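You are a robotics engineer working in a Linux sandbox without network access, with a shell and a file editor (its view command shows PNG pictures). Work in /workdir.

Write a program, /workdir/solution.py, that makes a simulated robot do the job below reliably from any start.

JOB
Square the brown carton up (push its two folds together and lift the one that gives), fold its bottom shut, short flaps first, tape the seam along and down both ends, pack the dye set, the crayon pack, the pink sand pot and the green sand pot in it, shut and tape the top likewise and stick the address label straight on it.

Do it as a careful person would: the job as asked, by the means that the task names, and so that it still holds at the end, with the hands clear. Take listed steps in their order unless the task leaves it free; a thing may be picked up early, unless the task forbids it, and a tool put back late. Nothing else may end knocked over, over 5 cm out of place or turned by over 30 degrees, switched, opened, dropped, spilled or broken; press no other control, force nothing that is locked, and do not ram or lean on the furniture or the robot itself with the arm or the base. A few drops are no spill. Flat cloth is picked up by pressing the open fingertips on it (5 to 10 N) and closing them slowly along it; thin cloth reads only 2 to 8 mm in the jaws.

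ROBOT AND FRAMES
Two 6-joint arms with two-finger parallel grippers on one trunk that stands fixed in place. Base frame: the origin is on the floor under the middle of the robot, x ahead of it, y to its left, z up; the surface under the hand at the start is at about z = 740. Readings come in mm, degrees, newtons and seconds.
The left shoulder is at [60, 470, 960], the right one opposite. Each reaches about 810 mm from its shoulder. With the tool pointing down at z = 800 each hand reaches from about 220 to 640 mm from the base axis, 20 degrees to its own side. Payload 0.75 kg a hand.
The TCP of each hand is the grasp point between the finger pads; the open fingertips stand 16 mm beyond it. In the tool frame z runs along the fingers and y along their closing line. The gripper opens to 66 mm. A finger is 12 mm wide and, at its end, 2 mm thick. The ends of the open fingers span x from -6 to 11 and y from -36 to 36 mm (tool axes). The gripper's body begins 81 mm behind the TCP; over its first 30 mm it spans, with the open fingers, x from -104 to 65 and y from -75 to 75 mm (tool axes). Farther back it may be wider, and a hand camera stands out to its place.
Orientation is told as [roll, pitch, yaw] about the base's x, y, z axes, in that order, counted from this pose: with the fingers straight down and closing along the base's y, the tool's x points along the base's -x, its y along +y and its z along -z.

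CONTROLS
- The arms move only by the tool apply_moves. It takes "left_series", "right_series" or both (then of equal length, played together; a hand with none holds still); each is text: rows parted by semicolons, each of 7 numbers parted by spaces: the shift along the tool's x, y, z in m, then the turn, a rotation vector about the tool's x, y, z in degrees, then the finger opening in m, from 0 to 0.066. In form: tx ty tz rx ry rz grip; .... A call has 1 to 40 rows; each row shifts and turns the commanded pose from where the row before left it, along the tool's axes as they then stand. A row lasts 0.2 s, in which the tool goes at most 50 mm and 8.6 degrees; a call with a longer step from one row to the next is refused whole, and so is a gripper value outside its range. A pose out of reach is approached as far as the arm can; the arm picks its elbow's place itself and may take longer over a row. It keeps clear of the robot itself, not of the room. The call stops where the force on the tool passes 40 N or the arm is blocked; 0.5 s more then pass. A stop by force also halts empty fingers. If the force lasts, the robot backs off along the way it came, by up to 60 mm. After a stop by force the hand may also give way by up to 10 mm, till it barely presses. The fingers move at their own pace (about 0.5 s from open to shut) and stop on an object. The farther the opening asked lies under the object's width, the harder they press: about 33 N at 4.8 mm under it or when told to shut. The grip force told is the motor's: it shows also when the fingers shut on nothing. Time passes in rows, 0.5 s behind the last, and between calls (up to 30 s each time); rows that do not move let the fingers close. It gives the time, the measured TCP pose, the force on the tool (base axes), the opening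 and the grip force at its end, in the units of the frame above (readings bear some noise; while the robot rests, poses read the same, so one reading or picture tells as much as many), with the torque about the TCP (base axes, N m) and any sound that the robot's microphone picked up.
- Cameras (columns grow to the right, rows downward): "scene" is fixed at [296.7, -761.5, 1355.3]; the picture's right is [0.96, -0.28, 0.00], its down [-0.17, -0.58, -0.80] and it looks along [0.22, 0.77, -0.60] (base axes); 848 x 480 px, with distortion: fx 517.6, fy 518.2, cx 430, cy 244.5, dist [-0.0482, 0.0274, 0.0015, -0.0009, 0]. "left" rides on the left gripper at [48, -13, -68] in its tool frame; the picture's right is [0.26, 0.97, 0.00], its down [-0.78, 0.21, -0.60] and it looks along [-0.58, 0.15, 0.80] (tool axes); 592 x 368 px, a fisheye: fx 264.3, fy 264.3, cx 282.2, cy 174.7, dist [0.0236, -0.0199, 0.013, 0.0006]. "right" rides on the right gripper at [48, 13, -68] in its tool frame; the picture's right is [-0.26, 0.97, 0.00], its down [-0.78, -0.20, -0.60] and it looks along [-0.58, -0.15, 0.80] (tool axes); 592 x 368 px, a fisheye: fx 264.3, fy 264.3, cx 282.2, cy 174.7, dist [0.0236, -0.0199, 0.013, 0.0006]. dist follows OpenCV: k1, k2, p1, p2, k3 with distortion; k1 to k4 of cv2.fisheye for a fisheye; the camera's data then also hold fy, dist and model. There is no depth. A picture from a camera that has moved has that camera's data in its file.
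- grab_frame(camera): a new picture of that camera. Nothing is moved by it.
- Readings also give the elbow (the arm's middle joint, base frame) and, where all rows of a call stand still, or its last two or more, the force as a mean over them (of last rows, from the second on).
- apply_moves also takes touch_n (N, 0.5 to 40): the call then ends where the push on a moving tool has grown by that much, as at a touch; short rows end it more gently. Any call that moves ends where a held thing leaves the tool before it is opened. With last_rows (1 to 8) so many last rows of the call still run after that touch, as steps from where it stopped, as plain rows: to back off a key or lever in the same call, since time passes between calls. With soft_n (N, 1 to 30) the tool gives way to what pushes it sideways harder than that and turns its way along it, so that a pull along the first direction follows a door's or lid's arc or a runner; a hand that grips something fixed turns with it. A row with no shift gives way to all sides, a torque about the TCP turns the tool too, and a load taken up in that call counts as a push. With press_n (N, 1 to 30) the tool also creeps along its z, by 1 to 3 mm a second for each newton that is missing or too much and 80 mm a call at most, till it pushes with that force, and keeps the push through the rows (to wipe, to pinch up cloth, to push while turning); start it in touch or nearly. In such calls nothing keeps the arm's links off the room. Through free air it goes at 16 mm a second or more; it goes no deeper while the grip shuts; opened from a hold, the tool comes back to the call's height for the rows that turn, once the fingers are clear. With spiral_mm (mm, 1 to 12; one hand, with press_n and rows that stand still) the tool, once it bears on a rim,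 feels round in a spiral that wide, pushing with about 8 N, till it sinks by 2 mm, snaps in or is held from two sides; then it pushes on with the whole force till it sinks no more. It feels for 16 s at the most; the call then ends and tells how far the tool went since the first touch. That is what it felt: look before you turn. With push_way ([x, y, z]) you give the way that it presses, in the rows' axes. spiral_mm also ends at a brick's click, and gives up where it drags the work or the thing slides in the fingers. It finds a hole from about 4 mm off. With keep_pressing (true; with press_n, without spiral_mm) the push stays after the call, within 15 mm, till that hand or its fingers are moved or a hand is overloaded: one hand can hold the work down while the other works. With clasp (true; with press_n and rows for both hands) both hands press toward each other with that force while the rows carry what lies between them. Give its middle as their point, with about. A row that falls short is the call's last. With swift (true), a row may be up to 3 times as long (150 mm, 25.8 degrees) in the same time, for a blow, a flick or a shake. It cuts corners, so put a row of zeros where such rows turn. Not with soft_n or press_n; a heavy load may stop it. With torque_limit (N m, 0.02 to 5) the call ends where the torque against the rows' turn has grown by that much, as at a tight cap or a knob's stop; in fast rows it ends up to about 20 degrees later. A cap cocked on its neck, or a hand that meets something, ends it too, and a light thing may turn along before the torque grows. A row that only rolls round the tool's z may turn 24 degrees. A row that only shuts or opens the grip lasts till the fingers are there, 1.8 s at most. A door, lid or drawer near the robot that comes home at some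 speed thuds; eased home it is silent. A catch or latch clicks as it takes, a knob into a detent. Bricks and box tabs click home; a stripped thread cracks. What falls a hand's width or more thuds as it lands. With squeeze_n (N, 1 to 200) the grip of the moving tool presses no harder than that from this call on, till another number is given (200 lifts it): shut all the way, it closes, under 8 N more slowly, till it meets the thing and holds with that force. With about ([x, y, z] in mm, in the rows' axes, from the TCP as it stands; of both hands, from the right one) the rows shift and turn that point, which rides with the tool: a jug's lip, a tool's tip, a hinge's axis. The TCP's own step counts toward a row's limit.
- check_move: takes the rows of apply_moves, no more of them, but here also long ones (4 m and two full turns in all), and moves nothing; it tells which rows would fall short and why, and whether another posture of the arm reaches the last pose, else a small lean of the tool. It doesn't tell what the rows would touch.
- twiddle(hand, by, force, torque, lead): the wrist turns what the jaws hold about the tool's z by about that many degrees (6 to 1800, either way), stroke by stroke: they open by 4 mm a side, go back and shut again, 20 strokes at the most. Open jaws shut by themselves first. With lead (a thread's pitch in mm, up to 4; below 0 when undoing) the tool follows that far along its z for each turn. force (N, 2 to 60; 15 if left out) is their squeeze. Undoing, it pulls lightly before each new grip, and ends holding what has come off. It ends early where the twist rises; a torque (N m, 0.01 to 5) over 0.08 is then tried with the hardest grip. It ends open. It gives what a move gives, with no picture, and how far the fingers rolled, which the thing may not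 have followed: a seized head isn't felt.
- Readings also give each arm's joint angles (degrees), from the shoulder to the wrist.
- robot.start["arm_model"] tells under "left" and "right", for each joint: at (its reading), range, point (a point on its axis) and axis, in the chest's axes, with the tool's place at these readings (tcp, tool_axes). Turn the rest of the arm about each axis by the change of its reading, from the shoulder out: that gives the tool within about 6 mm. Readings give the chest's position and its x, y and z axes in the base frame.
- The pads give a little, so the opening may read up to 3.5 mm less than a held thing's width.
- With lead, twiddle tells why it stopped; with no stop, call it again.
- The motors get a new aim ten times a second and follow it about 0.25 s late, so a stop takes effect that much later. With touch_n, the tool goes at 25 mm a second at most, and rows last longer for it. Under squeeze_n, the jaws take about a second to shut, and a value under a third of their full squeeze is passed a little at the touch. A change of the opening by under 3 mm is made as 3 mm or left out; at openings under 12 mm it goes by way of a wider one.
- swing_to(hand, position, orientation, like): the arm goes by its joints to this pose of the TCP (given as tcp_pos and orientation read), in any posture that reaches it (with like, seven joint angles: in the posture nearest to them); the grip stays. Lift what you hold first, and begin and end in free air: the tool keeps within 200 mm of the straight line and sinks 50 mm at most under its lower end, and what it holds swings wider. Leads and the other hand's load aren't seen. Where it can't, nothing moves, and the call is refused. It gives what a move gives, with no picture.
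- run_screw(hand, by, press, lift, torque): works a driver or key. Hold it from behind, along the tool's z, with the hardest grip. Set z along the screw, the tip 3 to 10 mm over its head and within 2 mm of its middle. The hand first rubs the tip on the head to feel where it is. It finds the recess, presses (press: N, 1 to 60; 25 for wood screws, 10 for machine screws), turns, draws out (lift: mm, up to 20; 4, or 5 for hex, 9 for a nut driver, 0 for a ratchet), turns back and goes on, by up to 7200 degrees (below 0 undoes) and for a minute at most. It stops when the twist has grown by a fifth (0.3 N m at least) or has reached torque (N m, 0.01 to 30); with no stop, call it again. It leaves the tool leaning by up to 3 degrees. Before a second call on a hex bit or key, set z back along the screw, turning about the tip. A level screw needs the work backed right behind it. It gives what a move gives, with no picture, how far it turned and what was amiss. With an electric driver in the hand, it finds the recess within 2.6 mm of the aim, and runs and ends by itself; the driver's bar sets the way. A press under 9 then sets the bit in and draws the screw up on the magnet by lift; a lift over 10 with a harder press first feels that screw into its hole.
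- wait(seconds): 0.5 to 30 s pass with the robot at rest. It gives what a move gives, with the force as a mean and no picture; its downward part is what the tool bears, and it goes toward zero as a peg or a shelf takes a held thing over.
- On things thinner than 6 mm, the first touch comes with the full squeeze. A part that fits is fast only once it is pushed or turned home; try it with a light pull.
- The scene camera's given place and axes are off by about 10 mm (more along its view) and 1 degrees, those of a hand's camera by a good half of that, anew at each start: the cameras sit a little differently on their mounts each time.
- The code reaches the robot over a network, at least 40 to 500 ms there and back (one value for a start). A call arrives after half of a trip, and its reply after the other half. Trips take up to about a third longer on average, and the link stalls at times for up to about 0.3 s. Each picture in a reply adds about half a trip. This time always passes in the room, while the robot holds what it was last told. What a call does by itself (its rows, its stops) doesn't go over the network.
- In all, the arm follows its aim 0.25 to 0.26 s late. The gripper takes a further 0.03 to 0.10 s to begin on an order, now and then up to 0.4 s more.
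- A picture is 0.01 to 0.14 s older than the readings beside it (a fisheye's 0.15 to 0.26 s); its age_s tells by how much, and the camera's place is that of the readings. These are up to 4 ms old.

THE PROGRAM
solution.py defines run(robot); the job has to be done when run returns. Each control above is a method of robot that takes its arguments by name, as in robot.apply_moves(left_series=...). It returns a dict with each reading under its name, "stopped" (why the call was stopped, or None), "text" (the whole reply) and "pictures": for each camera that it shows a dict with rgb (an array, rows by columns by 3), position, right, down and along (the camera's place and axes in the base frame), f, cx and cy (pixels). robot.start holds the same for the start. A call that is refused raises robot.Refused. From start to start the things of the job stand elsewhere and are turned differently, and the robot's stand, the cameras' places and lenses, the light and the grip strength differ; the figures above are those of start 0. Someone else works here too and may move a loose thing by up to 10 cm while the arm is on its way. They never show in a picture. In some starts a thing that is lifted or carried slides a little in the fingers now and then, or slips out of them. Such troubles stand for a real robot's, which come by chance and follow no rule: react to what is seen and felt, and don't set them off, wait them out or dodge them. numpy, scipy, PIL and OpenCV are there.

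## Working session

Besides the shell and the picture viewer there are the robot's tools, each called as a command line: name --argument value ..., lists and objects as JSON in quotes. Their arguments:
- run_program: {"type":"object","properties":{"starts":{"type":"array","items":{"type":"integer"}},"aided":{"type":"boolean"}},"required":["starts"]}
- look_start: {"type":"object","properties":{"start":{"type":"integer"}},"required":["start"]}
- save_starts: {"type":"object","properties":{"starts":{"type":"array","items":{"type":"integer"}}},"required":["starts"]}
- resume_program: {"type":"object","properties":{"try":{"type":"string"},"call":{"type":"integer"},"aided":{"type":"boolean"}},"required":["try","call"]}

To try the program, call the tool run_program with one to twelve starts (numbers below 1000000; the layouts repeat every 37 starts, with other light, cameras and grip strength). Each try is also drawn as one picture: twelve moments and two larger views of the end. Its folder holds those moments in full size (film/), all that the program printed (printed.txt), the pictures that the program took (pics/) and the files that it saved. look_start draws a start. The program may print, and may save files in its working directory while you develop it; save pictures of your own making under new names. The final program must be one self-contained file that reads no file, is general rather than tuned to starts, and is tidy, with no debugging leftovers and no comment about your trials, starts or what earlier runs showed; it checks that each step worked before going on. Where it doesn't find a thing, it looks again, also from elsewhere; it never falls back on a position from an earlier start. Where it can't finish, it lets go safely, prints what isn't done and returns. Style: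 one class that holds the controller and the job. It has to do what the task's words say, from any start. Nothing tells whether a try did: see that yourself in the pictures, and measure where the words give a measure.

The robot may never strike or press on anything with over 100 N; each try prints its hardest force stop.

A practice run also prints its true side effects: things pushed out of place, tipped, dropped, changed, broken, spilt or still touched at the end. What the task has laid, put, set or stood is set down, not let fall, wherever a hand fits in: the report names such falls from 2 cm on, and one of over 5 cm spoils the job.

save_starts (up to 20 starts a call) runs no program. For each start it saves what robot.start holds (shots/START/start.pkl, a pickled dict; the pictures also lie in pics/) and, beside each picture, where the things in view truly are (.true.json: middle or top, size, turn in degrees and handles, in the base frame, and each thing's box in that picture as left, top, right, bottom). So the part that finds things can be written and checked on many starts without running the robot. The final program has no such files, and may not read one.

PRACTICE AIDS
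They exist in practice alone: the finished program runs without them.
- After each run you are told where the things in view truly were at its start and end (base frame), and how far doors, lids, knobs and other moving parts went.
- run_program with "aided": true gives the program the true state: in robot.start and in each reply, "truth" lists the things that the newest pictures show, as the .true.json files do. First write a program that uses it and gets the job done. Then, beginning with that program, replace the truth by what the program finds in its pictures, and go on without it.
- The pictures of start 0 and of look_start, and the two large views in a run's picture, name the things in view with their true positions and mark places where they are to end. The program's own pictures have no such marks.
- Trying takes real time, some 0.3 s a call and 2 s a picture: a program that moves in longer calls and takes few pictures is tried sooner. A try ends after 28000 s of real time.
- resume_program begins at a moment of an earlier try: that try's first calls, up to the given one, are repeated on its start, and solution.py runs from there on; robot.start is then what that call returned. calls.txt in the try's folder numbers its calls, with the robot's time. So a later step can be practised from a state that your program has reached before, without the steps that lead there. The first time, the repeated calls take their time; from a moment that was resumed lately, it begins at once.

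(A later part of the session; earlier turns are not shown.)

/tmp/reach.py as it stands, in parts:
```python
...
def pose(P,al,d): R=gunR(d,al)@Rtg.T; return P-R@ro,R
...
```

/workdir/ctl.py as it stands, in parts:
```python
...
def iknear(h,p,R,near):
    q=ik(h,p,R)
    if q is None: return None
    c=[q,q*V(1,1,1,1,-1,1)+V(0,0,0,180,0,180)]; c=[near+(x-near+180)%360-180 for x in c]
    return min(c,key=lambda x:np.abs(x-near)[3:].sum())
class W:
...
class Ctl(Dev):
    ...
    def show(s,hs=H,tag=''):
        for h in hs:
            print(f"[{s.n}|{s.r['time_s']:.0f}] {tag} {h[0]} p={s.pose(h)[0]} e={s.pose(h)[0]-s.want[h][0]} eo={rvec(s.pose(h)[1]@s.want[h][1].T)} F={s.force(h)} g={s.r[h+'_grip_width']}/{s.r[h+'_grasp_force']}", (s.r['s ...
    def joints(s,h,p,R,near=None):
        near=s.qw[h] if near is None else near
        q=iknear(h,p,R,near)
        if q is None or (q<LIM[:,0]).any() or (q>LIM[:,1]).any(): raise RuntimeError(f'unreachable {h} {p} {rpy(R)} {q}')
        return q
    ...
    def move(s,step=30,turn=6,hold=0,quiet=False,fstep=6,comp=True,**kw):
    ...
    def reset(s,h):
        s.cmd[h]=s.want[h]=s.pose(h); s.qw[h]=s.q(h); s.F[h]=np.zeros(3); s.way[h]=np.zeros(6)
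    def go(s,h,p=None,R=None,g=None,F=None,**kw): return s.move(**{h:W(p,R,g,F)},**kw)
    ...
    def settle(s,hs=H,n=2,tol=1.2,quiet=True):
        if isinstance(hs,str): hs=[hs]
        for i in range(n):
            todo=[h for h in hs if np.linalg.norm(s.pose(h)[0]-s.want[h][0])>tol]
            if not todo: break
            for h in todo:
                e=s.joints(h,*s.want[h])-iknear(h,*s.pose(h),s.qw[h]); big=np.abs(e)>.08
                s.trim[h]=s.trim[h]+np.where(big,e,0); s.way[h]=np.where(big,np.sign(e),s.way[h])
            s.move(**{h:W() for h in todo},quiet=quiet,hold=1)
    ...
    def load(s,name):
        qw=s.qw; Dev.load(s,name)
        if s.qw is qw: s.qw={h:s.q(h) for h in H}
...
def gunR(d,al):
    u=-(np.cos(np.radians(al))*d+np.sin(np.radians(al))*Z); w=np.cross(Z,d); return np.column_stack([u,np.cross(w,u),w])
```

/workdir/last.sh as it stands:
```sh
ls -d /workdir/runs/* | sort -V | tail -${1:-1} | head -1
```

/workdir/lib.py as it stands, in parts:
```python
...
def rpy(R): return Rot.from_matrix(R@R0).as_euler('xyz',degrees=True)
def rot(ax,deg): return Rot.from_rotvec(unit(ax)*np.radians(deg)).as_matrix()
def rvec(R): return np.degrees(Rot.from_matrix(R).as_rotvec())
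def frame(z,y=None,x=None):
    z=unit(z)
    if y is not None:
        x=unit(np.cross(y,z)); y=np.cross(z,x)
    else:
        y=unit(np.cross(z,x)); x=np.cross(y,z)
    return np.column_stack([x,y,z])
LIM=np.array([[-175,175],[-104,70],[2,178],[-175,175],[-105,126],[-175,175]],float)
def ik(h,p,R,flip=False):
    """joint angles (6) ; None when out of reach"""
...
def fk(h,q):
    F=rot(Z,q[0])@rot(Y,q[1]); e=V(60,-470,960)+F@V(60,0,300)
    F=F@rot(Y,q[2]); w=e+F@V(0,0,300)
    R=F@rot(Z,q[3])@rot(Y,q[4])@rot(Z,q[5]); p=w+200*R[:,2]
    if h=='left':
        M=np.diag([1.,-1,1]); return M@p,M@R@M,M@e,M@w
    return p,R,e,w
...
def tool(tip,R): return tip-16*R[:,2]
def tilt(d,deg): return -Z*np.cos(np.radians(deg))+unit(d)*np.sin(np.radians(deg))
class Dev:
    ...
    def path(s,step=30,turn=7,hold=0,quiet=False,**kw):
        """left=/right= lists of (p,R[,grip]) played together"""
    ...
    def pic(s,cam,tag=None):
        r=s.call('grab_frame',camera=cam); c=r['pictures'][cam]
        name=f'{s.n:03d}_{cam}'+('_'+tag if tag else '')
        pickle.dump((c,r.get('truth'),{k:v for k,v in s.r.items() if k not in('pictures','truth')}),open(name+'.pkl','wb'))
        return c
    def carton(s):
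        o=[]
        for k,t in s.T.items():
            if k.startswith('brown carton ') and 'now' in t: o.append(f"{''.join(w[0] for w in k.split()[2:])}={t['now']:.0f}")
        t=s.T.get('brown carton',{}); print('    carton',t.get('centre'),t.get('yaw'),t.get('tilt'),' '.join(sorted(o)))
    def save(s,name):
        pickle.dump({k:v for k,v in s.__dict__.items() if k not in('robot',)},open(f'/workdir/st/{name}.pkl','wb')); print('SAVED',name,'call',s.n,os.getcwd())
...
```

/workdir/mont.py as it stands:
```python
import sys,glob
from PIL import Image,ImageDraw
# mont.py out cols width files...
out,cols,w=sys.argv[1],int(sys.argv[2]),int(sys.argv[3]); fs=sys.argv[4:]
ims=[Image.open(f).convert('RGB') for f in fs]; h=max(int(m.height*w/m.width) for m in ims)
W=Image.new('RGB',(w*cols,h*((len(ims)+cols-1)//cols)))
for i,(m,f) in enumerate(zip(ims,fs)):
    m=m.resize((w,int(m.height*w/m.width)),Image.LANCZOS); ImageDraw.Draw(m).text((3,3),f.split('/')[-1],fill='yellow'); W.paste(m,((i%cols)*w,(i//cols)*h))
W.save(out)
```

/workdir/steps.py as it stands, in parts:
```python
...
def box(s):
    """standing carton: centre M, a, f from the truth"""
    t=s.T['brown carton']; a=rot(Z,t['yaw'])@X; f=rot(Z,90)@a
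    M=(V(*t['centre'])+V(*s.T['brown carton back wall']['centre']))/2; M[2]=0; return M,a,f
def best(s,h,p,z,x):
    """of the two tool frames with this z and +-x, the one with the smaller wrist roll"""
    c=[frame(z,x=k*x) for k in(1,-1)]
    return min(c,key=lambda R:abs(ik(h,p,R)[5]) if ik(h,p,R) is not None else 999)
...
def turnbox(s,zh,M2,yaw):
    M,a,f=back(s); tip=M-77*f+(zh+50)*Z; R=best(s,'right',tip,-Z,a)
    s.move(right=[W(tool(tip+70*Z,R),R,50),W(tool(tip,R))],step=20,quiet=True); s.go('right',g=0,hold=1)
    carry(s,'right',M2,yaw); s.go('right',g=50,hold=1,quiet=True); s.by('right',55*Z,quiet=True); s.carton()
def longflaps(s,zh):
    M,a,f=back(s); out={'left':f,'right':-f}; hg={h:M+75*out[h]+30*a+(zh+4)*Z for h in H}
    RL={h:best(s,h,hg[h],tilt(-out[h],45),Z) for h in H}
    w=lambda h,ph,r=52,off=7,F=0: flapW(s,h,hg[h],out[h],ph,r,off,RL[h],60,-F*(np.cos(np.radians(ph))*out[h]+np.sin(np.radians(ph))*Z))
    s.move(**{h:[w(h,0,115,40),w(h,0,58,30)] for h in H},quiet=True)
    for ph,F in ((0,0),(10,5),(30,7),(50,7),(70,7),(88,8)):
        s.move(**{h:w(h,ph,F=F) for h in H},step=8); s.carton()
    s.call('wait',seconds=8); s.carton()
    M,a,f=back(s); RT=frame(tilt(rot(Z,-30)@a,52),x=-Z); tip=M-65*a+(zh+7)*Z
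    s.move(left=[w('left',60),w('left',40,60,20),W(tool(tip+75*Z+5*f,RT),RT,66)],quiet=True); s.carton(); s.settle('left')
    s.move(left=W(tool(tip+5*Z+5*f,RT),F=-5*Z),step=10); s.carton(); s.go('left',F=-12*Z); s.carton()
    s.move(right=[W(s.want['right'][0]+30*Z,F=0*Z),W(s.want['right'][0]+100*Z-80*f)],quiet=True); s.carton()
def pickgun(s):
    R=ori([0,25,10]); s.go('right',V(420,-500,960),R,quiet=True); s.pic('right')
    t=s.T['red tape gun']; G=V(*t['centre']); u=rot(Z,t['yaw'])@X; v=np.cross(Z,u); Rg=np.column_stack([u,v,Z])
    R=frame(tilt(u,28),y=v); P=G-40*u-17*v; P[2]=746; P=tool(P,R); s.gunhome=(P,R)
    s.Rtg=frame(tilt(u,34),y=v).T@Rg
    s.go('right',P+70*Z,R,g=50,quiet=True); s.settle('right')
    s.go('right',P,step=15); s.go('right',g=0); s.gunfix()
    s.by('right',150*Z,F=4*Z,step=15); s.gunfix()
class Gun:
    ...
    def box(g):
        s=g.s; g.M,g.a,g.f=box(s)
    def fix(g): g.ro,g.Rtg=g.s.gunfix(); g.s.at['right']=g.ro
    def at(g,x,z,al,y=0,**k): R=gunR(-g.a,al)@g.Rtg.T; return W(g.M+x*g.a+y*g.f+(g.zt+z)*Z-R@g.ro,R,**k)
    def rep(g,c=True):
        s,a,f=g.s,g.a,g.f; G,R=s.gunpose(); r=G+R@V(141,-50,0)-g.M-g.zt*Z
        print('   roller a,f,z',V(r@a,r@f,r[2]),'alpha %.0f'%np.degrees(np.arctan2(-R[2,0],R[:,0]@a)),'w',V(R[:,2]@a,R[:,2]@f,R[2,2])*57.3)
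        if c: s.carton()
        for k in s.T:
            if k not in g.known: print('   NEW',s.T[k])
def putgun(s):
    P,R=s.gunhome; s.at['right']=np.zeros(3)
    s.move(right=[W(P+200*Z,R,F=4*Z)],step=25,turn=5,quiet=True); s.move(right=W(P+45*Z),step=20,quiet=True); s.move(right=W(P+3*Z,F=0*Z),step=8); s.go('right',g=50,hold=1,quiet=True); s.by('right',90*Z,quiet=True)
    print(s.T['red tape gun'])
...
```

View /workdir/v/a.png

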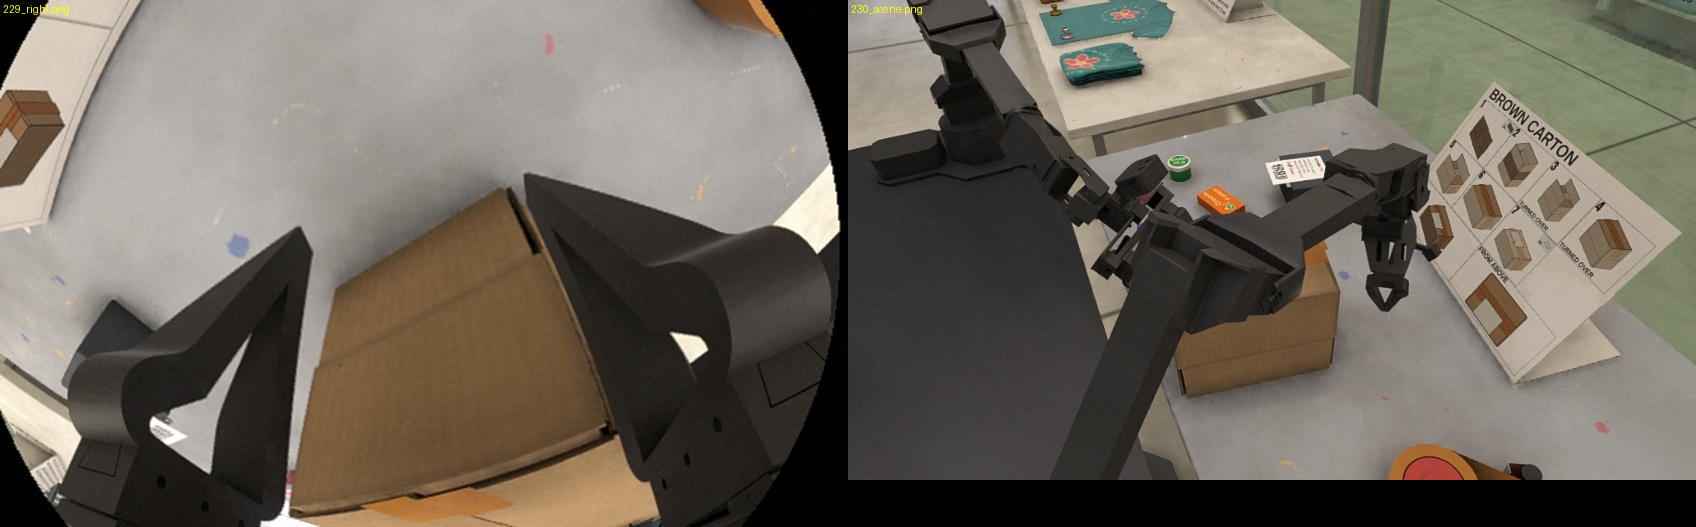

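```bash
cd /workdir
cat > /tmp/q5.py <<'E'
import sys; sys.path.insert(0,'/workdir')
from steps import *
d=pickle.load(open('/workdir/st/gunmid.pkl','rb')); Rtg=d['Rtg']; ro=V(-167,-34,112)
for yaw,M in((-40,V(390,-140,0)),(-55,V(390,-140,0)),(-70,V(390,-140,0)),(-90,V(390,-100,0))):
  a=rot(Z,yaw)@X; print(yaw)
  for zt in (914,846):
    o=[]
    for x,z,al in ((-15,12,90),(110,12,90),(130,10,125),(126,-10,150),(126,-55,150),(126,-55,165)):
        R=gunR(-a,al)@Rtg.T; p=M+x*a+(zt+z)*Z-R@ro; q=ik('right',p,R); o.append('%4.0f%4.0f%4.0f%5.0f%4.0f%5.0f|'%tuple(q) if q is not None else 'none')
    print(*o)
R=frame(tilt(rot(Z,10)@X,28),y=rot(Z,100)@X);print(ik('right',V(400,-520,760),R),ik('right',V(400,-520,950),R))
E
python3 /tmp/q5.py; python3 - <<'E'
import json
for s in range(37):
    T={}
    for c in ('scene','left','right'):
        for t in json.load(open(f'/workdir/shots/{s}/pics/000_{c}.true.json'))['things']: T.setdefault(t['name'],[]).append(t)
    if s==0: print(T.keys())
E
```

```text
-40
  39 -10 105   19  31  158|   18  -1  96   41  42  128|   -2  26  72   64  71  131|   -7  47  61   75  82  138|   -7  50  63   76  81  133|   -8  63  53   82  87  141|
  39  -7 116   30  19  145|   18   1 106   53  33  113|   -2  29  80   68  66  120|   -7  53  63   77  80  130|   -7  58  63   77  79  126|   -8  73  47   82  87  137|
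-55
  47 -11 106  -19  31 -156|   23 -11 106   20  31  156|   -6   8  98   68  58  127|  -14  28  95   82  72  124|  -14  33  97   84  71  117|  -15  46  91   89  80  121|
  47  -8 117  -32  19 -143|   23  -8 117   32  19  142|   -6  13 106   76  54  113|  -14  36  97   85  71  114|  -14  42  96   87  71  108|  -15  56  87   90  79  115|
-70
  55  -9 104  -44  43 -124|   32 -18 113  -19  31 -157|   -9  -9 119   71  46  128|  -20  12 122   92  65  113|  -20  19 124   95  65  104|  -23  34 119   99  76  104|
  55  -6 114  -56  35 -108|   32 -15 124  -31  19 -143|   -9  -3 127   86  43  108|  -20  23 124   97  66   99|  -20  31 123  100  67   91|  -23  46 116  101  78   96|
-90
  65   5  87  -54  68 -102|   54 -15 110  -53  58 -108|   11 -35 140   36  15 -180|  -15 -14 156  117  50  100|  -15  -2 158  127  58   84|  -22  25 156  125  82   77|
  65   7  98  -59  61  -91|   54 -12 121  -61  50  -94|   11 -27 150  119  10   97|  -15   6 159  130  63   77|  -15  21 158  135  73   65|  -22  45 150  126  90   65|
[ -15.    20.2  141.1  121.1   13.4 -144.2] [-15.  -13.1 130.7  18.7  38.1 -37.3]
dict_keys(['brown carton', 'dye set', 'brown carton inside', 'crayon pack', 'sand pot', 'address label', 'label feeder', 'brown carton left bottom flap', 'brown carton front bottom flap', 'brown carton back bottom flap', 'brown carton left wall', 'brown carton right bottom flap', 'brown carton back wall', 'brown carton right wall', 'brown carton left top flap'])
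```

```bash
cd /workdir; python3 - <<'E'
t=open('steps.py').read()
t=t.replace("RT=frame(tilt(rot(Z,-30)@a,52),x=-Z); tip=M-65*a+(zh+7)*Z","RT=frame(tilt(rot(Z,-10)@a,52),x=-Z); tip=M-72*a+(zh+7)*Z").replace("hg={h:M+75*out[h]+30*a+(zh+4)*Z for h in H}","hg={h:M+75*out[h]+x*a+(zh+4)*Z for h in H}").replace("def longflaps(s,zh):","def longflaps(s,zh,x=-30,skew=25):")
t=t.replace("RL={h:best(s,h,hg[h],tilt(-out[h],45),Z) for h in H}","RL={'left':frame(rot(f,skew)@tilt(-f,35) if (rot(f,skew)@tilt(-f,35))@a>0 else rot(f,-skew)@tilt(-f,35),x=-f),'right':best(s,'right',hg['right'],tilt(f,45),Z)}\n    if RL['left'][2,0]>0: RL['left']=RL['left']@rot(Z,180)")
open('steps.py','w').write(t)
E
cat > solution.py <<'E'
import sys; sys.path.insert(0,'/workdir')
from steps import *
def run(robot):
    s=Ctl(robot); s.load('bothover'); zh=908
    turnbox(s,zh,V(385,-110,0),-40)
    longflaps(s,zh,skew=0); s.save('closed40')
    pickgun(s); s.move(right=W(s.want['right'][0]+120*Z)); s.pic('scene'); g=Gun(s); at=g.at; a=g.a
    s.move(right=[at(110,90,60,y=-100),at(20,45,95)],step=25,turn=5); s.settle('right'); s.pic('scene'); g.box(); g.fix(); g.rep(); s.save('gun40')
    s.move(right=at(-10,25,95),step=8); g.rep(0)
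    s.move(right=at(-10,12,95,F=-5*Z),step=4); g.rep(0)
    s.move(right=at(112,12,90,F=-5*Z+1.5*a),step=5,turn=3); g.rep(0)
    s.move(right=at(112,28,100,F=0*Z),step=6); g.rep(0)
    s.move(right=at(142,20,120),step=8,turn=4); g.rep(0)
    s.move(right=at(142,-8,150),step=8,turn=4); g.fix(); g.rep(0); s.pic('scene'); s.save('corner40')
    s.move(right=at(126,-8,150),step=4); g.rep(0)
    for F in (2,4): s.move(right=at(126-2*F,-8,150,F=-F*a),step=4); g.rep(0)
    for z in (-20,-30,-40,-50,-60,-70,-80):
        s.move(right=at(118,z,150),step=4); g.rep(0)
    s.carton(); s.pic('scene'); s.save('down40')
    s.move(right=[at(150,-60,150,F=0*Z),at(170,80,100)],step=10,turn=4); s.pic('scene')
E
python3 dry.py bothover
```

```text
Traceback (most recent call last):
  File "/workdir/dry.py", line 36, in <module>
    runpy.run_path('/workdir/solution.py')['run'](m)
    ~~~~~~~~~~~~~~~~~~~~~~~~~~~~~~~~~~~~~~~~~~~~~^^^
  File "/workdir/solution.py", line 6, in run
    longflaps(s,zh,skew=0); s.save('closed40')
    ~~~~~~~~~^^^^^^^^^^^^^
  File "/workdir/steps.py", line 108, in longflaps
    s.move(**{h:[w(h,0,115,40),w(h,0,58,30)] for h in H},quiet=True)
    ~~~~~~^^^^^^^^^^^^^^^^^^^^^^^^^^^^^^^^^^^^^^^^^^^^^^^^^^^^^^^^^^
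  File "/workdir/ctl.py", line 54, in move
    q=s.joints(h,p,R,q0); way=np.clip(way+(q-q0)/.12,-1,1) if comp else way; q0=q
  File "/workdir/ctl.py", line 21, in joints
    if q is None or (q<LIM[:,0]).any() or (q>LIM[:,1]).any(): raise RuntimeError(f'unreachable {h} {p} {rpy(R)} {q}')
                                                              ^^^^^^^^^^^^^^^^^^^^^^^^^^^^^^^^^^^^^^^^^^^^^^^^^^^^^^^
RuntimeError: unreachable left [ 423.9   13.4 1039.1] [   0.2  -32.7 -120.2] None
```

```bash
cd /workdir; sed -i 's/skew=0/skew=28/' solution.py; python3 dry.py bothover
```

```text
Traceback (most recent call last):
  File "/workdir/dry.py", line 36, in <module>
    runpy.run_path('/workdir/solution.py')['run'](m)
    ~~~~~~~~~~~~~~~~~~~~~~~~~~~~~~~~~~~~~~~~~~~~~^^^
  File "/workdir/solution.py", line 8, in run
    s.move(right=[at(110,90,60,y=-100),at(20,45,95)],step=25,turn=5); s.settle('right'); s.pic('scene'); g.box(); g.fix(); g.rep(); s.save('gun40')
    ~~~~~~^^^^^^^^^^^^^^^^^^^^^^^^^^^^^^^^^^^^^^^^^^^^^^^^^^^^^^^^^^
  File "/workdir/ctl.py", line 54, in move
    q=s.joints(h,p,R,q0); way=np.clip(way+(q-q0)/.12,-1,1) if comp else way; q0=q
  File "/workdir/ctl.py", line 21, in joints
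    if q is None or (q<LIM[:,0]).any() or (q>LIM[:,1]).any(): raise RuntimeError(f'unreachable {h} {p} {rpy(R)} {q}')
                                                              ^^^^^^^^^^^^^^^^^^^^^^^^^^^^^^^^^^^^^^^^^^^^^^^^^^^^^^^
RuntimeError: unreachable right [ 347.6 -220.1 1183.8] [  36.    51.2 -106.1] [  49.2  -27.4  111.5  -24.7   40.4 -176.5]
```

```bash
cd /workdir; sed -i 's/V(385,-110,0),-40/V(385,-120,0),-35/; s/at(110,90,60,y=-100),at(20,45,95)/at(130,70,70,y=-100),at(90,45,95),at(30,45,95)/' solution.py; python3 dry.py bothover
```

```text
dry ok, time 353.99999999999966
```

resume_program --try "036_start9" --call 104 --aided true

```text
start 9: the program crashed; ended at 329 s after 36 calls; force stops 0; side effects: party gun is still touched; picture: runs/045_start9/film.png
truly, at the start (base frame, mm): brown carton middle [437.0, -64.0, 742.0], turned -93.0 degrees; dye set middle [321.0, 134.0, 756.0], turned 102.0 degrees; brown carton inside top [395.0, -62.0, 818.0], turned -93.0 degrees; crayon pack middle [460.0, 193.0, 751.0], turned 107.0 degrees; sand pot middle [335.0, 304.0, 759.0], turned -78.0 degrees; sand pot middle [422.0, 339.0, 759.0], turned -13.0 degrees; address label middle [611.0, 151.0, 815.0], turned -103.0 degrees; brown carton left bottom flap middle [356.0, -25.0, 748.0], turned to 0.0 degrees (shut 90.0, open 0.0); brown carton front bottom flap middle [351.0, -60.0, 742.0], turned to 0.0 degrees (shut 90.0, open 0.0); brown carton left wall middle [439.0, -29.0, 748.0], turned to 2.0 degrees (shut 90.0, open 0.0); brown carton back bottom flap middle [343.0, -209.0, 751.0], turned to 0.0 degrees (shut 90.0, open 0.0); brown carton left top flap middle [521.0, -33.0, 748.0], turned to 0.0 degrees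 (shut 90.0, open 0.0); brown carton back wall middle [429.0, -214.0, 751.0], turned to 178.0 degrees (shut 90.0, open 0.0); brown carton front top flap middle [523.0, -69.0, 742.0], turned to 0.0 degrees (shut 90.0, open 0.0); brown carton right bottom flap middle [345.0, -245.0, 744.0], turned to -0.0 degrees (shut 90.0, open 0.0); brown carton right wall middle [427.0, -249.0, 744.0], turned to 2.0 degrees (shut 90.0, open 0.0)
truly, at the end (base frame, mm): brown carton middle [329.0, -301.0, 864.0], turned 11.0 degrees; dye set middle [321.0, 134.0, 756.0], turned 102.0 degrees; crayon pack middle [461.0, 194.0, 751.0], turned 107.0 degrees; sand pot middle [335.0, 304.0, 759.0], turned -78.0 degrees; sand pot middle [422.0, 339.0, 759.0], turned -13.0 degrees; address label middle [611.0, 151.0, 815.0], turned -103.0 degrees; brown carton back bottom flap middle [307.0, -163.0, 948.0], turned to 20.7 degrees (shut 90.0, open 0.0); red tape gun middle [493.0, -171.0, 1075.0], turned -157.0 degrees; brown carton left bottom flap middle [245.0, -240.0, 910.0], turned to 87.5 degrees (shut 90.0, open 0.0); brown carton back wall middle [304.0, -150.0, 864.0], turned to 91.6 degrees (shut 90.0, open 0.0); brown carton front bottom flap middle [325.0, -279.0, 943.0], turned to 35.9 degrees (shut 90.0, open 0.0); brown carton left wall middle [207.0, -247.0, 864.0], turned to 88.4 degrees (shut 90.0, open 0.0); brown carton right bottom flap middle [389.0, -211.0, 909.0], turned to 89.4 degrees (shut 90.0, open 0.0); brown carton back top flap middle [304.0, -149.0, 778.0], turned to -0.8 degrees (shut 90.0, open 0.0); brown carton right wall middle [427.0, -204.0, 864.0], turned to 88.4 degrees (shut 90.0, open 0.0); brown carton left top flap middle [206.0, -247.0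, 782.0], turned to -0.8 degrees (shut 90.0, open 0.0)
truly, parts that move: brown carton left bottom flap turns from 90 (shut) to 0 (open) degrees: 0 at the start, 0 to 112.8 on the way, 87.5 at the end; brown carton front bottom flap turns from 90 (shut) to 0 (open) degrees: 0 at the start, -1.4 to 71.5 on the way, 35.9 at the end; brown carton left wall turns from 90 (shut) to 0 (open) degrees: 2 at the start, 2 to 90.1 on the way, 88.4 at the end; brown carton back bottom flap turns from 90 (shut) to 0 (open) degrees: 0 at the start, 0 to 40 on the way, 20.7 at the end; brown carton left top flap turns from 90 (shut) to 0 (open) degrees: 0 at the start, -1.2 to 0 on the way, -0.8 at the end; brown carton back wall turns from 90 (shut) to 0 (open) degrees: 178 at the start, 89.9 to 178 on the way, 91.6 at the end; brown carton front top flap turns from 90 (shut) to 0 (open) degrees: 0 at the start, 0 to 2.3 on the way, 1.1 at the end; brown carton right bottom flap turns from 90 (shut) to 0 (open) degrees: -0 at the start, -0 to 91.9 on the way, 89.4 at the end
Traceback (most recent call last):
  File "solution.py", line 13, in run
    s.move(right=at(142,20,120),step=8,turn=4); g.rep(0)
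    ~~~~~~^^^^^^^^^^^^^^^^^^^^^^^^^^^^^^^^^^^^
  File "/workdir/ctl.py", line 54, in move
    q=s.joints(h,p,R,q0); way=np.clip(way+(q-q0)/.12,-1,1) if comp else way; q0=q
  File "/workdir/ctl.py", line 21, in joints
    if q is None or (q<LIM[:,0]).any() or (q>LIM[:,1]).any(): raise RuntimeError(f'unreachable {h} {p} {rpy(R)} {q}')
                                                              ^^^^^^^^^^^^^^^^^^^^^^^^^^^^^^^^^^^^^^^^^^^^^^^^^^^^^^^
RuntimeError: unreachable right [ 490.4 -167.8 1147.5] [-16.3  55.3 -80.6] None
```

```bash
cd /workdir; bash lg | sed -e 's/ eo=.*F=/ F=/' | tail -n +22; d=$(bash last.sh); python3 mont.py v/a.png 3 660 $(ls $d/pics/*scene.png | tail -5)
```

```text
    carton [282.0, -238.0, 864.0] -39.0 90 bbf=2 btf=-1 bw=93 fbf=66 ftf=2 lbf=91 ltf=-1 lw=87 rbf=92 rtf=1 rw=87
    carton [281.0, -239.0, 864.0] -39.0 90 bbf=2 btf=-1 bw=93 fbf=68 ftf=2 lbf=91 ltf=-1 lw=87 rbf=92 rtf=1 rw=87
    carton [286.0, -266.0, 863.0] -34.0 85 bbf=23 btf=-1 bw=93 fbf=72 ftf=2 lbf=113 ltf=-1 lw=87 rbf=91 rtf=1 rw=87
[119|284]  l p=[335.4 -97.1 996.6] e=[61.8 27.8 -3.3] F=[ 3.1 -3.9  1.5] g=65.6/0.0 stopped in row 3 (left hand): the arm was blocked (hand on s 
[120|286]  l p=[334.  -97.6 987.2] e=[60.4 27.3 57.3] F=[-0.2 -1.2  2.6] g=65.3/0.0 stopped in row 6 (left hand): the arm was blocked (hand on s 
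    carton [287.0, -269.0, 862.0] -32.0 89 bbf=30 btf=-1 bw=93 fbf=68 ftf=2 lbf=107 ltf=-1 lw=87 rbf=89 rtf=1 rw=87
[121|287]  l p=[330.8 -99.2 986. ] e=[-3.2 -1.6 -1.2] F=[ 5.  19.1  6.7] g=62.6/0.1  
    carton [288.0, -270.0, 863.0] -31.0 88 bbf=30 btf=-1 bw=93 fbf=69 ftf=2 lbf=110 ltf=-1 lw=87 rbf=89 rtf=1 rw=87
    carton [271.0, -287.0, 867.0] -27.0 84 bbf=35 btf=-1 bw=90 fbf=40 ftf=2 lbf=86 ltf=-1 lw=90 rbf=89 rtf=1 rw=90
SAVED closed40 call 122 /workdir/runs/045_start9
[128|300]  r p=[ 392.2 -535.1  762.6] e=[ -8.  -14.1   2.5] F=[-3.4  1.6  2.5] g=49.4/0.1  
[129|302]  r p=[ 393.5 -535.2  762.1] e=[ -6.7 -14.2   2. ] F=[-2.4  0.4  1. ] g=22.4/23.6  
   gun  roller [ 594.8 -516.4  769. ] in tool [-185.3  -12.7   80.2] slip(u,v,w) [ 3. -9.  5.] alpha -0 w [-0.  0. 57.]
[130|305]  r p=[ 409.5 -500.4  907.8] e=[ 9.3 20.6 -2.3] F=[ 1.3  0.4 -8.9] g=21.6/23.1  
   gun  roller [ 613.  -482.3  895.2] in tool [-167.9  -29.9  113.1] slip(u,v,w) [0.7 2.2 0.4] alpha 5 w [ 6. -3. 57.]
[131|306]  r p=[ 417.4 -476.6 1026.4] e=[17.2 44.4 -3.7] F=[ 1.7 -0.9 -7.8] g=21.6/23.6  
   gun  roller [ 617.8 -437.9 1016.6] in tool [-165.6  -33.1  115. ] slip(u,v,w) [ 0.8  2.8 -0.2] alpha 4 w [ 6. -5. 57.]
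[133|315]  r p=[ 371.6 -207.8 1162.9] e=[-7.5 31.9  6.2] F=[ 5.9  1.1 -2. ] g=21.6/22.4  
   gun  roller [ 325.5 -232.7  948.1] in tool [-178.8  -32.2  115.9] slip(u,v,w) [4.6 0.3 0.6] alpha 85 w [-26. -51.   3.]
   roller a,f,z [11.2 -6.2 34.4] alpha 95 w [-39.9 -41.    2.9]
    carton [333.0, -303.0, 862.0] 17.0 81 bbf=21 btf=-1 bw=91 fbf=39 ftf=1 lbf=87 ltf=-1 lw=89 rbf=89 rtf=1 rw=89
SAVED gun40 call 136 /workdir/runs/045_start9
[137|320]  r p=[ 349.9 -210.5 1152.1] e=[-1.4 -0.1  4.4] F=[-5.9 -1.9 -6.2] g=21.6/23.5  
   roller a,f,z [-16.8  -2.8  28.3] alpha 97 w [  1.5 -57.3   1.1]
[138|322]  r p=[ 351.7 -212.3 1131.4] e=[ 0.4 -1.9 -3.3] F=[-0.2  0.  -1.7] g=21.6/22.9  
   roller a,f,z [-9.5 -8.   6.4] alpha 95 w [  2.  -57.2   1.8]
[139|327]  r p=[ 456.8 -181.9 1136.7] e=[ 6.4 -1.8 -1.8] F=[-8.7 -1.9 -6.8] g=21.6/22.8  
   roller a,f,z [114.9 -10.1   9.5] alpha 91 w [  3.3 -57.2   2. ]
[140|329]  r p=[ 483.8 -169.8 1151.1] e=[-1.4 -0.3  5.8] F=[ 0.3  0.4 -2.9] g=21.6/23.3  
     {'right hand out of reach, approached as far as the arm can': 'row 6 (row 6: the arm is stretched; short by 3.0 mm and 1.0 degrees)'}
   roller a,f,z [118.9  -0.1  30.3] alpha 99 w [  1.9 -57.3   0.7]
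```

View /workdir/v/a.png

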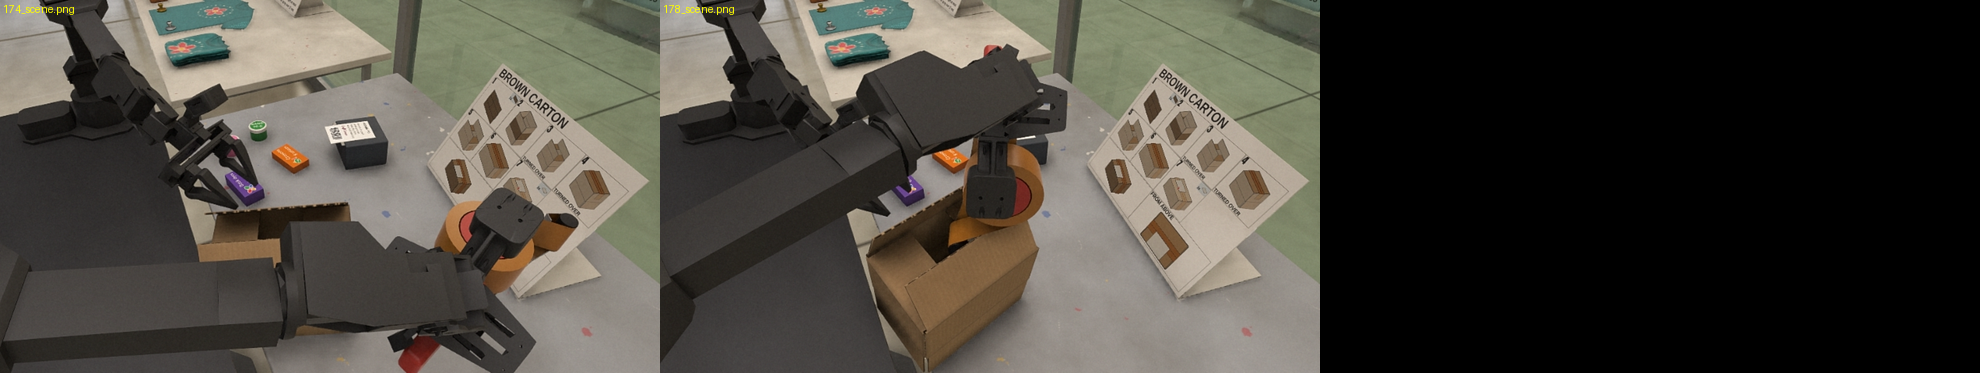

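```bash
cd /workdir; bash lg | head -24
```

```text
[106|252]  r p=[ 298.  -167.6  973.8] e=[ 0.6 -1.8 -0.2] eo=[0.4 0.1 0.1] F=[ 0.2 -0.2  4.9] g=2.4/23.4  
[107|254]  r p=[ 337.6 -185.8  973.9] e=[-0.7 -0.2  0.9] eo=[ 0.4 -0.  -0.1] F=[-0.3  0.1  4.4] g=2.4/22.7  
    carton [334.0, -178.0, 864.0] -36.0 90 bbf=1 btf=1 bw=93 fbf=-0 ftf=0 lbf=91 ltf=-1 lw=87 rbf=92 rtf=1 rw=87
    carton [334.0, -178.0, 864.0] -36.0 90 bbf=1 btf=1 bw=93 fbf=-0 ftf=0 lbf=91 ltf=-1 lw=87 rbf=92 rtf=1 rw=87
[111|263]  l p=[411.7 -23.4 978.9] e=[3.5 1.7 3.3] eo=[-0.5 -0.2 -0.1] F=[-4.2  5.7 -0.5] g=59.7/0.0  
[111|263]  r p=[ 304.4 -180.7  973.9] e=[-0.4 -2.7 -1.4] eo=[-0.2 -0.1 -0.3] F=[-2.9 -3.8  0.6] g=59.4/0.1  
    carton [332.0, -180.0, 864.0] -36.0 90 bbf=1 btf=1 bw=93 fbf=1 ftf=0 lbf=91 ltf=-1 lw=87 rbf=92 rtf=1 rw=87
[112|264]  l p=[409.9 -29.3 978.8] e=[7.  3.2 2.8] eo=[-0.4 -1.2 -0.5] F=[-2.4 10.  -0.3] g=59.7/0.1  
[112|264]  r p=[ 310.7 -172.5  974.9] e=[ 0.6 -1.9 -0.8] eo=[-0.  -0.3 -0.3] F=[-5.9 -7.5  0.6] g=59.4/0.1  
    carton [332.0, -181.0, 864.0] -36.0 90 bbf=8 btf=1 bw=93 fbf=12 ftf=0 lbf=91 ltf=-1 lw=87 rbf=92 rtf=1 rw=87
[113|266]  l p=[405.7 -38.  969.1] e=[13.3  8.9 -3. ] eo=[ 0.  -1.1 -0.1] F=[-0.1 12.1  0.5] g=59.7/0.1  
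[113|266]  r p=[ 318.8 -159.4  967.7] e=[-1.8 -3.2 -4.1] eo=[-0.5 -0.1  0.3] F=[ -7.9 -10.9  -1. ] g=59.7/0.0  
    carton [325.0, -188.0, 864.0] -36.0 90 bbf=10 btf=-1 bw=93 fbf=39 ftf=2 lbf=91 ltf=-1 lw=87 rbf=92 rtf=1 rw=87
[114|267]  l p=[397.3 -48.2 955.6] e=[14.  11.1 -6.8] eo=[ 0.8 -1.1 -0.4] F=[1.5 9.5 1.7] g=59.7/0.1  
[114|267]  r p=[ 327.4 -147.7  958. ] e=[-2.3 -4.  -4.1] eo=[-0.6  0.4  0.1] F=[-7.2 -8.4  2.9] g=59.7/0.6  
    carton [314.0, -201.0, 864.0] -37.0 90 bbf=5 btf=-1 bw=93 fbf=65 ftf=2 lbf=91 ltf=-1 lw=87 rbf=92 rtf=1 rw=87
[115|268]  l p=[364.9 -71.3 936. ] e=[-11.9  -3.  -11.9] eo=[ 0.9  0.7 -2.1] F=[-1.   1.8  1.8] g=59.7/0.1  
[115|268]  r p=[ 335.7 -138.2  947.1] e=[-0.5 -3.5 -0.6] eo=[ 0.3  1.  -1.2] F=[-0.5 -1.5  5.3] g=59.4/0.1  
    carton [286.0, -233.0, 864.0] -39.0 90 bbf=2 btf=-1 bw=93 fbf=51 ftf=2 lbf=91 ltf=-1 lw=87 rbf=92 rtf=1 rw=87
[116|270]  l p=[368.9 -71.5 918.4] e=[ -4.8   1.1 -14. ] eo=[ 1.4  0.6 -1.2] F=[-1.5  0.5  2.4] g=59.7/0.1  
[116|270]  r p=[ 339.2 -135.6  929.5] e=[-0.1 -5.2 -2.6] eo=[ 0.   1.2 -1.6] F=[2.4 0.9 7.5] g=59.4/0.1  
    carton [282.0, -238.0, 864.0] -39.0 90 bbf=2 btf=-1 bw=93 fbf=66 ftf=2 lbf=91 ltf=-1 lw=87 rbf=92 rtf=1 rw=87
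    carton [281.0, -239.0, 864.0] -39.0 90 bbf=2 btf=-1 bw=93 fbf=68 ftf=2 lbf=91 ltf=-1 lw=87 rbf=92 rtf=1 rw=87
    carton [286.0, -266.0, 863.0] -34.0 85 bbf=23 btf=-1 bw=93 fbf=72 ftf=2 lbf=113 ltf=-1 lw=87 rbf=91 rtf=1 rw=87
```

```bash
cd /workdir
python3 - <<'E'
t=open('ctl.py').read()
t=t.replace("""        seq={}
        for h in hs:
            q0=s.joints(h,*s.want[h]); way=s.way[h]; seq[h]=[]
            for p,R,g,F in pts[h]+[pts[h][-1]]*hold:
                q=s.joints(h,p,R,q0); way""","""        return s.play(pts,hold,quiet,comp,**kw)
    def solve(s,h,p,R,near,sign=0):
        q=ik(h,p,R)
        if q is None: raise RuntimeError(f'unreachable {h} {p} {rpy(R)}')
        c=[x for x in (q,ik(h,p,R,True)) if (x>LIM[:,0]).all() and (x<LIM[:,1]).all() and x[4]*sign>=0]
        if not c: raise RuntimeError(f'unreachable {h} {p} {rpy(R)} {q}')
        return min(c,key=lambda x:np.abs(x-near)[3:].sum())
    def fly(s,speed=1.,sign=0,quiet=False,**kw):
        hs=[h for h in H if h in kw]; Ws={h:kw.pop(h) for h in hs}; Ws={h:w if isinstance(w,list) else [w] for h,w in Ws.items()}
        n=max(len(w) for w in Ws.values()); pts={h:[] for h in hs}; cur={h:(s.qw[h],s.grip[h],s.F[h]) for h in hs}
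        for i in range(n):
            nx={}; m=1
            for h in hs:
                w=Ws[h][i] if i<len(Ws[h]) else W(); q0=cur[h][0]; p,R=fk(h,q0)[:2]
                q=s.solve(h,p if w.p is None else w.p,R if w.R is None else w.R,q0,sign); nx[h]=(q,cur[h][1] if w.g is None else w.g,cur[h][2] if w.F is None else w.F)
                P=[fk(h,q0+(q-q0)*t)[:2] for t in np.linspace(0,1,9)]
                m=max(m,max(max(np.linalg.norm(a[0]-b[0])/30,np.linalg.norm(rvec(a[1].T@b[1]))/6) for a,b in zip(P,P[1:]))*8/speed,np.abs(q-q0).max()/8/speed)
            m=int(np.ceil(m))
            for h in hs:
                for k in range(1,m+1):
                    q=cur[h][0]+(nx[h][0]-cur[h][0])*k/m; pts[h].append((*fk(h,q)[:2],nx[h][1],cur[h][2]+(nx[h][2]-cur[h][2])*k/m,q))
            cur=nx
        return s.play(pts,0,quiet,True,**kw)
    def play(s,pts,hold,quiet,comp,**kw):
        seq={}; hs=list(pts)
        for h in hs:
            q0=s.qw[h]; way=s.way[h]; seq[h]=[]
            for p,R,g,F,*q in pts[h]+[pts[h][-1]]*hold:
                q=q[0] if q else s.joints(h,p,R,q0); way""")
t=t.replace("""        s.cmd[h]=s.want[h]=s.pose(h); s.qw[h]=s.q(h);""","""        s.cmd[h]=s.want[h]=s.pose(h); s.qw[h]=iknear(h,*s.pose(h),s.q(h)); s.qw[h]=s.q(h) if s.qw[h] is None else s.qw[h];""")
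t=t.replace("s.trim[h]=s.trim[h]+np.where(big,e,0)","s.trim[h]=np.clip(s.trim[h]+np.where(big,e,0),-1.5,1.5)")
open('ctl.py','w').write(t)
E
cat > solution.py <<'E'
import sys; sys.path.insert(0,'/workdir')
from steps import *
def run(robot):
    s=Ctl(robot); s.load('gunmid'); g=Gun(s); at=g.at; a=g.a; f=g.f; M=g.M
    s.move(right=at(60,25,75),step=8,turn=4); g.fix()
    s.move(right=at(60,12,75,F=-5*Z),step=4); s.move(right=at(85,12,75),step=5); s.move(right=at(85,40,80,F=0*Z),step=8); g.rep(0)
    RL=frame(tilt(rot(Z,-58)@X,38),y=a); RL=RL if RL[2,0]<0 else RL@rot(Z,180); tip=M-20*a+62*f+914*Z
    s.move(left=[W(s.want['left'][0]+30*Z,F=0*Z),W(s.want['left'][0]+30*Z+100*f),W(tool(tip+30*Z+40*f,RL),RL,30),W(tool(tip+20*Z,RL))],step=15); s.settle('left')
    s.move(left=W(tool(tip,RL),F=-15*Z),step=5); s.carton(); s.pic('scene')
    s.move(right=at(60,12,75,F=-5*Z),step=5); s.move(right=at(-108,12,70,F=-5*Z-1.5*a),step=6); g.rep()
    s.move(right=at(-108,35,70,F=0*Z),step=6); print(s.q('right'))
    s.fly(right=at(-145,20,22),sign=-1,speed=.6); print(s.q('right'),s.qw['right']); g.fix()
    s.move(right=at(-142,-8,22),step=6); g.rep(); s.pic('scene'); s.save('near')
    s.move(right=at(-126,-8,22),step=4); g.rep(0)
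    for F in (2,4): s.move(right=at(-126+2*F,-8,22,F=F*a),step=4); g.rep(0)
    for z in (-20,-30,-40,-50,-60,-70,-80):
        s.move(right=at(-118,z,22),step=4); g.rep(0)
    s.carton(); s.save('neardown')
    s.move(right=[at(-150,-60,22,F=0*Z),at(-150,60,22)],step=10); s.pic('scene')
E
python3 dry.py gunmid; grep '^\[ ' /tmp/dry/log.txt
```

```text
[ 60.4 -25.8 116.4   6.8  29.6 147.6]dry ok, time 400.79999999999995
```

resume_program --try "038_start9" --call 151 --aided true

```text
start 9: the program ran to its end; ended at 402 s after 26 calls; force stops 0; side effects: party carton back bottom is still touched; party gun is still touched; picture: runs/046_start9/film.png
truly, at the start (base frame, mm): brown carton middle [437.0, -64.0, 742.0], turned -93.0 degrees; dye set middle [321.0, 134.0, 756.0], turned 102.0 degrees; brown carton inside top [395.0, -62.0, 818.0], turned -93.0 degrees; crayon pack middle [460.0, 193.0, 751.0], turned 107.0 degrees; sand pot middle [335.0, 304.0, 759.0], turned -78.0 degrees; sand pot middle [422.0, 339.0, 759.0], turned -13.0 degrees; address label middle [611.0, 151.0, 815.0], turned -103.0 degrees; brown carton left bottom flap middle [356.0, -25.0, 748.0], turned to 0.0 degrees (shut 90.0, open 0.0); brown carton front bottom flap middle [351.0, -60.0, 742.0], turned to 0.0 degrees (shut 90.0, open 0.0); brown carton left wall middle [439.0, -29.0, 748.0], turned to 2.0 degrees (shut 90.0, open 0.0); brown carton back bottom flap middle [343.0, -209.0, 751.0], turned to 0.0 degrees (shut 90.0, open 0.0); brown carton left top flap middle [521.0, -33.0, 748.0], turned to 0.0 degrees (shut 90.0, open 0.0); brown carton back wall middle [429.0, -214.0, 751.0], turned to 178.0 degrees (shut 90.0, open 0.0);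 brown carton front top flap middle [523.0, -69.0, 742.0], turned to 0.0 degrees (shut 90.0, open 0.0); brown carton right bottom flap middle [345.0, -245.0, 744.0], turned to -0.0 degrees (shut 90.0, open 0.0); brown carton right wall middle [427.0, -249.0, 744.0], turned to 2.0 degrees (shut 90.0, open 0.0)
truly, at the end (base frame, mm): brown carton middle [351.0, -229.0, 864.0], turned -15.0 degrees; dye set middle [321.0, 134.0, 756.0], turned 102.0 degrees; brown carton inside top [371.0, -155.0, 906.0], turned -15.0 degrees; crayon pack middle [461.0, 194.0, 751.0], turned 107.0 degrees; sand pot middle [335.0, 304.0, 759.0], turned -78.0 degrees; sand pot middle [422.0, 339.0, 759.0], turned -13.0 degrees; address label middle [611.0, 151.0, 815.0], turned -103.0 degrees; brown carton back bottom flap middle [388.0, -119.0, 912.0], turned to 90.3 degrees (shut 90.0, open 0.0); brown carton left bottom flap middle [303.0, -138.0, 908.0], turned to 90.3 degrees (shut 90.0, open 0.0); brown carton back wall middle [398.0, -82.0, 864.0], turned to 92.6 degrees (shut 90.0, open 0.0); red tape gun middle [134.0, -105.0, 1048.0], turned -19.0 degrees; brown carton front bottom flap middle [361.0, -192.0, 912.0], turned to 90.3 degrees (shut 90.0, open 0.0); brown carton left wall middle [267.0, -126.0, 864.0], turned to 87.4 degrees (shut 90.0, open 0.0); brown carton right bottom flap middle [446.0, -173.0, 907.0], turned to 91.5 degrees (shut 90.0, open 0.0); brown carton right wall middle [483.0, -185.0, 864.0], turned to 87.4 degrees (shut 90.0, open 0.0); brown carton left top flap middle [268.0, -127.0, 781.0], turned to 1.4 degrees (shut 90.0, open 0.0)
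truly, parts that move: brown carton left bottom flap turns from 90 (shut) to 0 (open) degrees: 0 at the start, 0 to 90.3 on the way, 90.3 at the end; brown carton front bottom flap turns from 90 (shut) to 0 (open) degrees: 0 at the start, 0 to 90.3 on the way, 90.3 at the end; brown carton left wall turns from 90 (shut) to 0 (open) degrees: 2 at the start, 2 to 87.4 on the way, 87.4 at the end; brown carton back bottom flap turns from 90 (shut) to 0 (open) degrees: 0 at the start, 0 to 90.4 on the way, 90.3 at the end; brown carton left top flap turns from 90 (shut) to 0 (open) degrees: 0 at the start, -1.2 to 3.4 on the way, 1.4 at the end; brown carton back wall turns from 90 (shut) to 0 (open) degrees: 178 at the start, 92.6 to 178 on the way, 92.6 at the end; brown carton front top flap turns from 90 (shut) to 0 (open) degrees: 0 at the start, 0 to 4.3 on the way, 1.8 at the end; brown carton right bottom flap turns from 90 (shut) to 0 (open) degrees: -0 at the start, -0 to 91.7 on the way, 91.5 at the end
```

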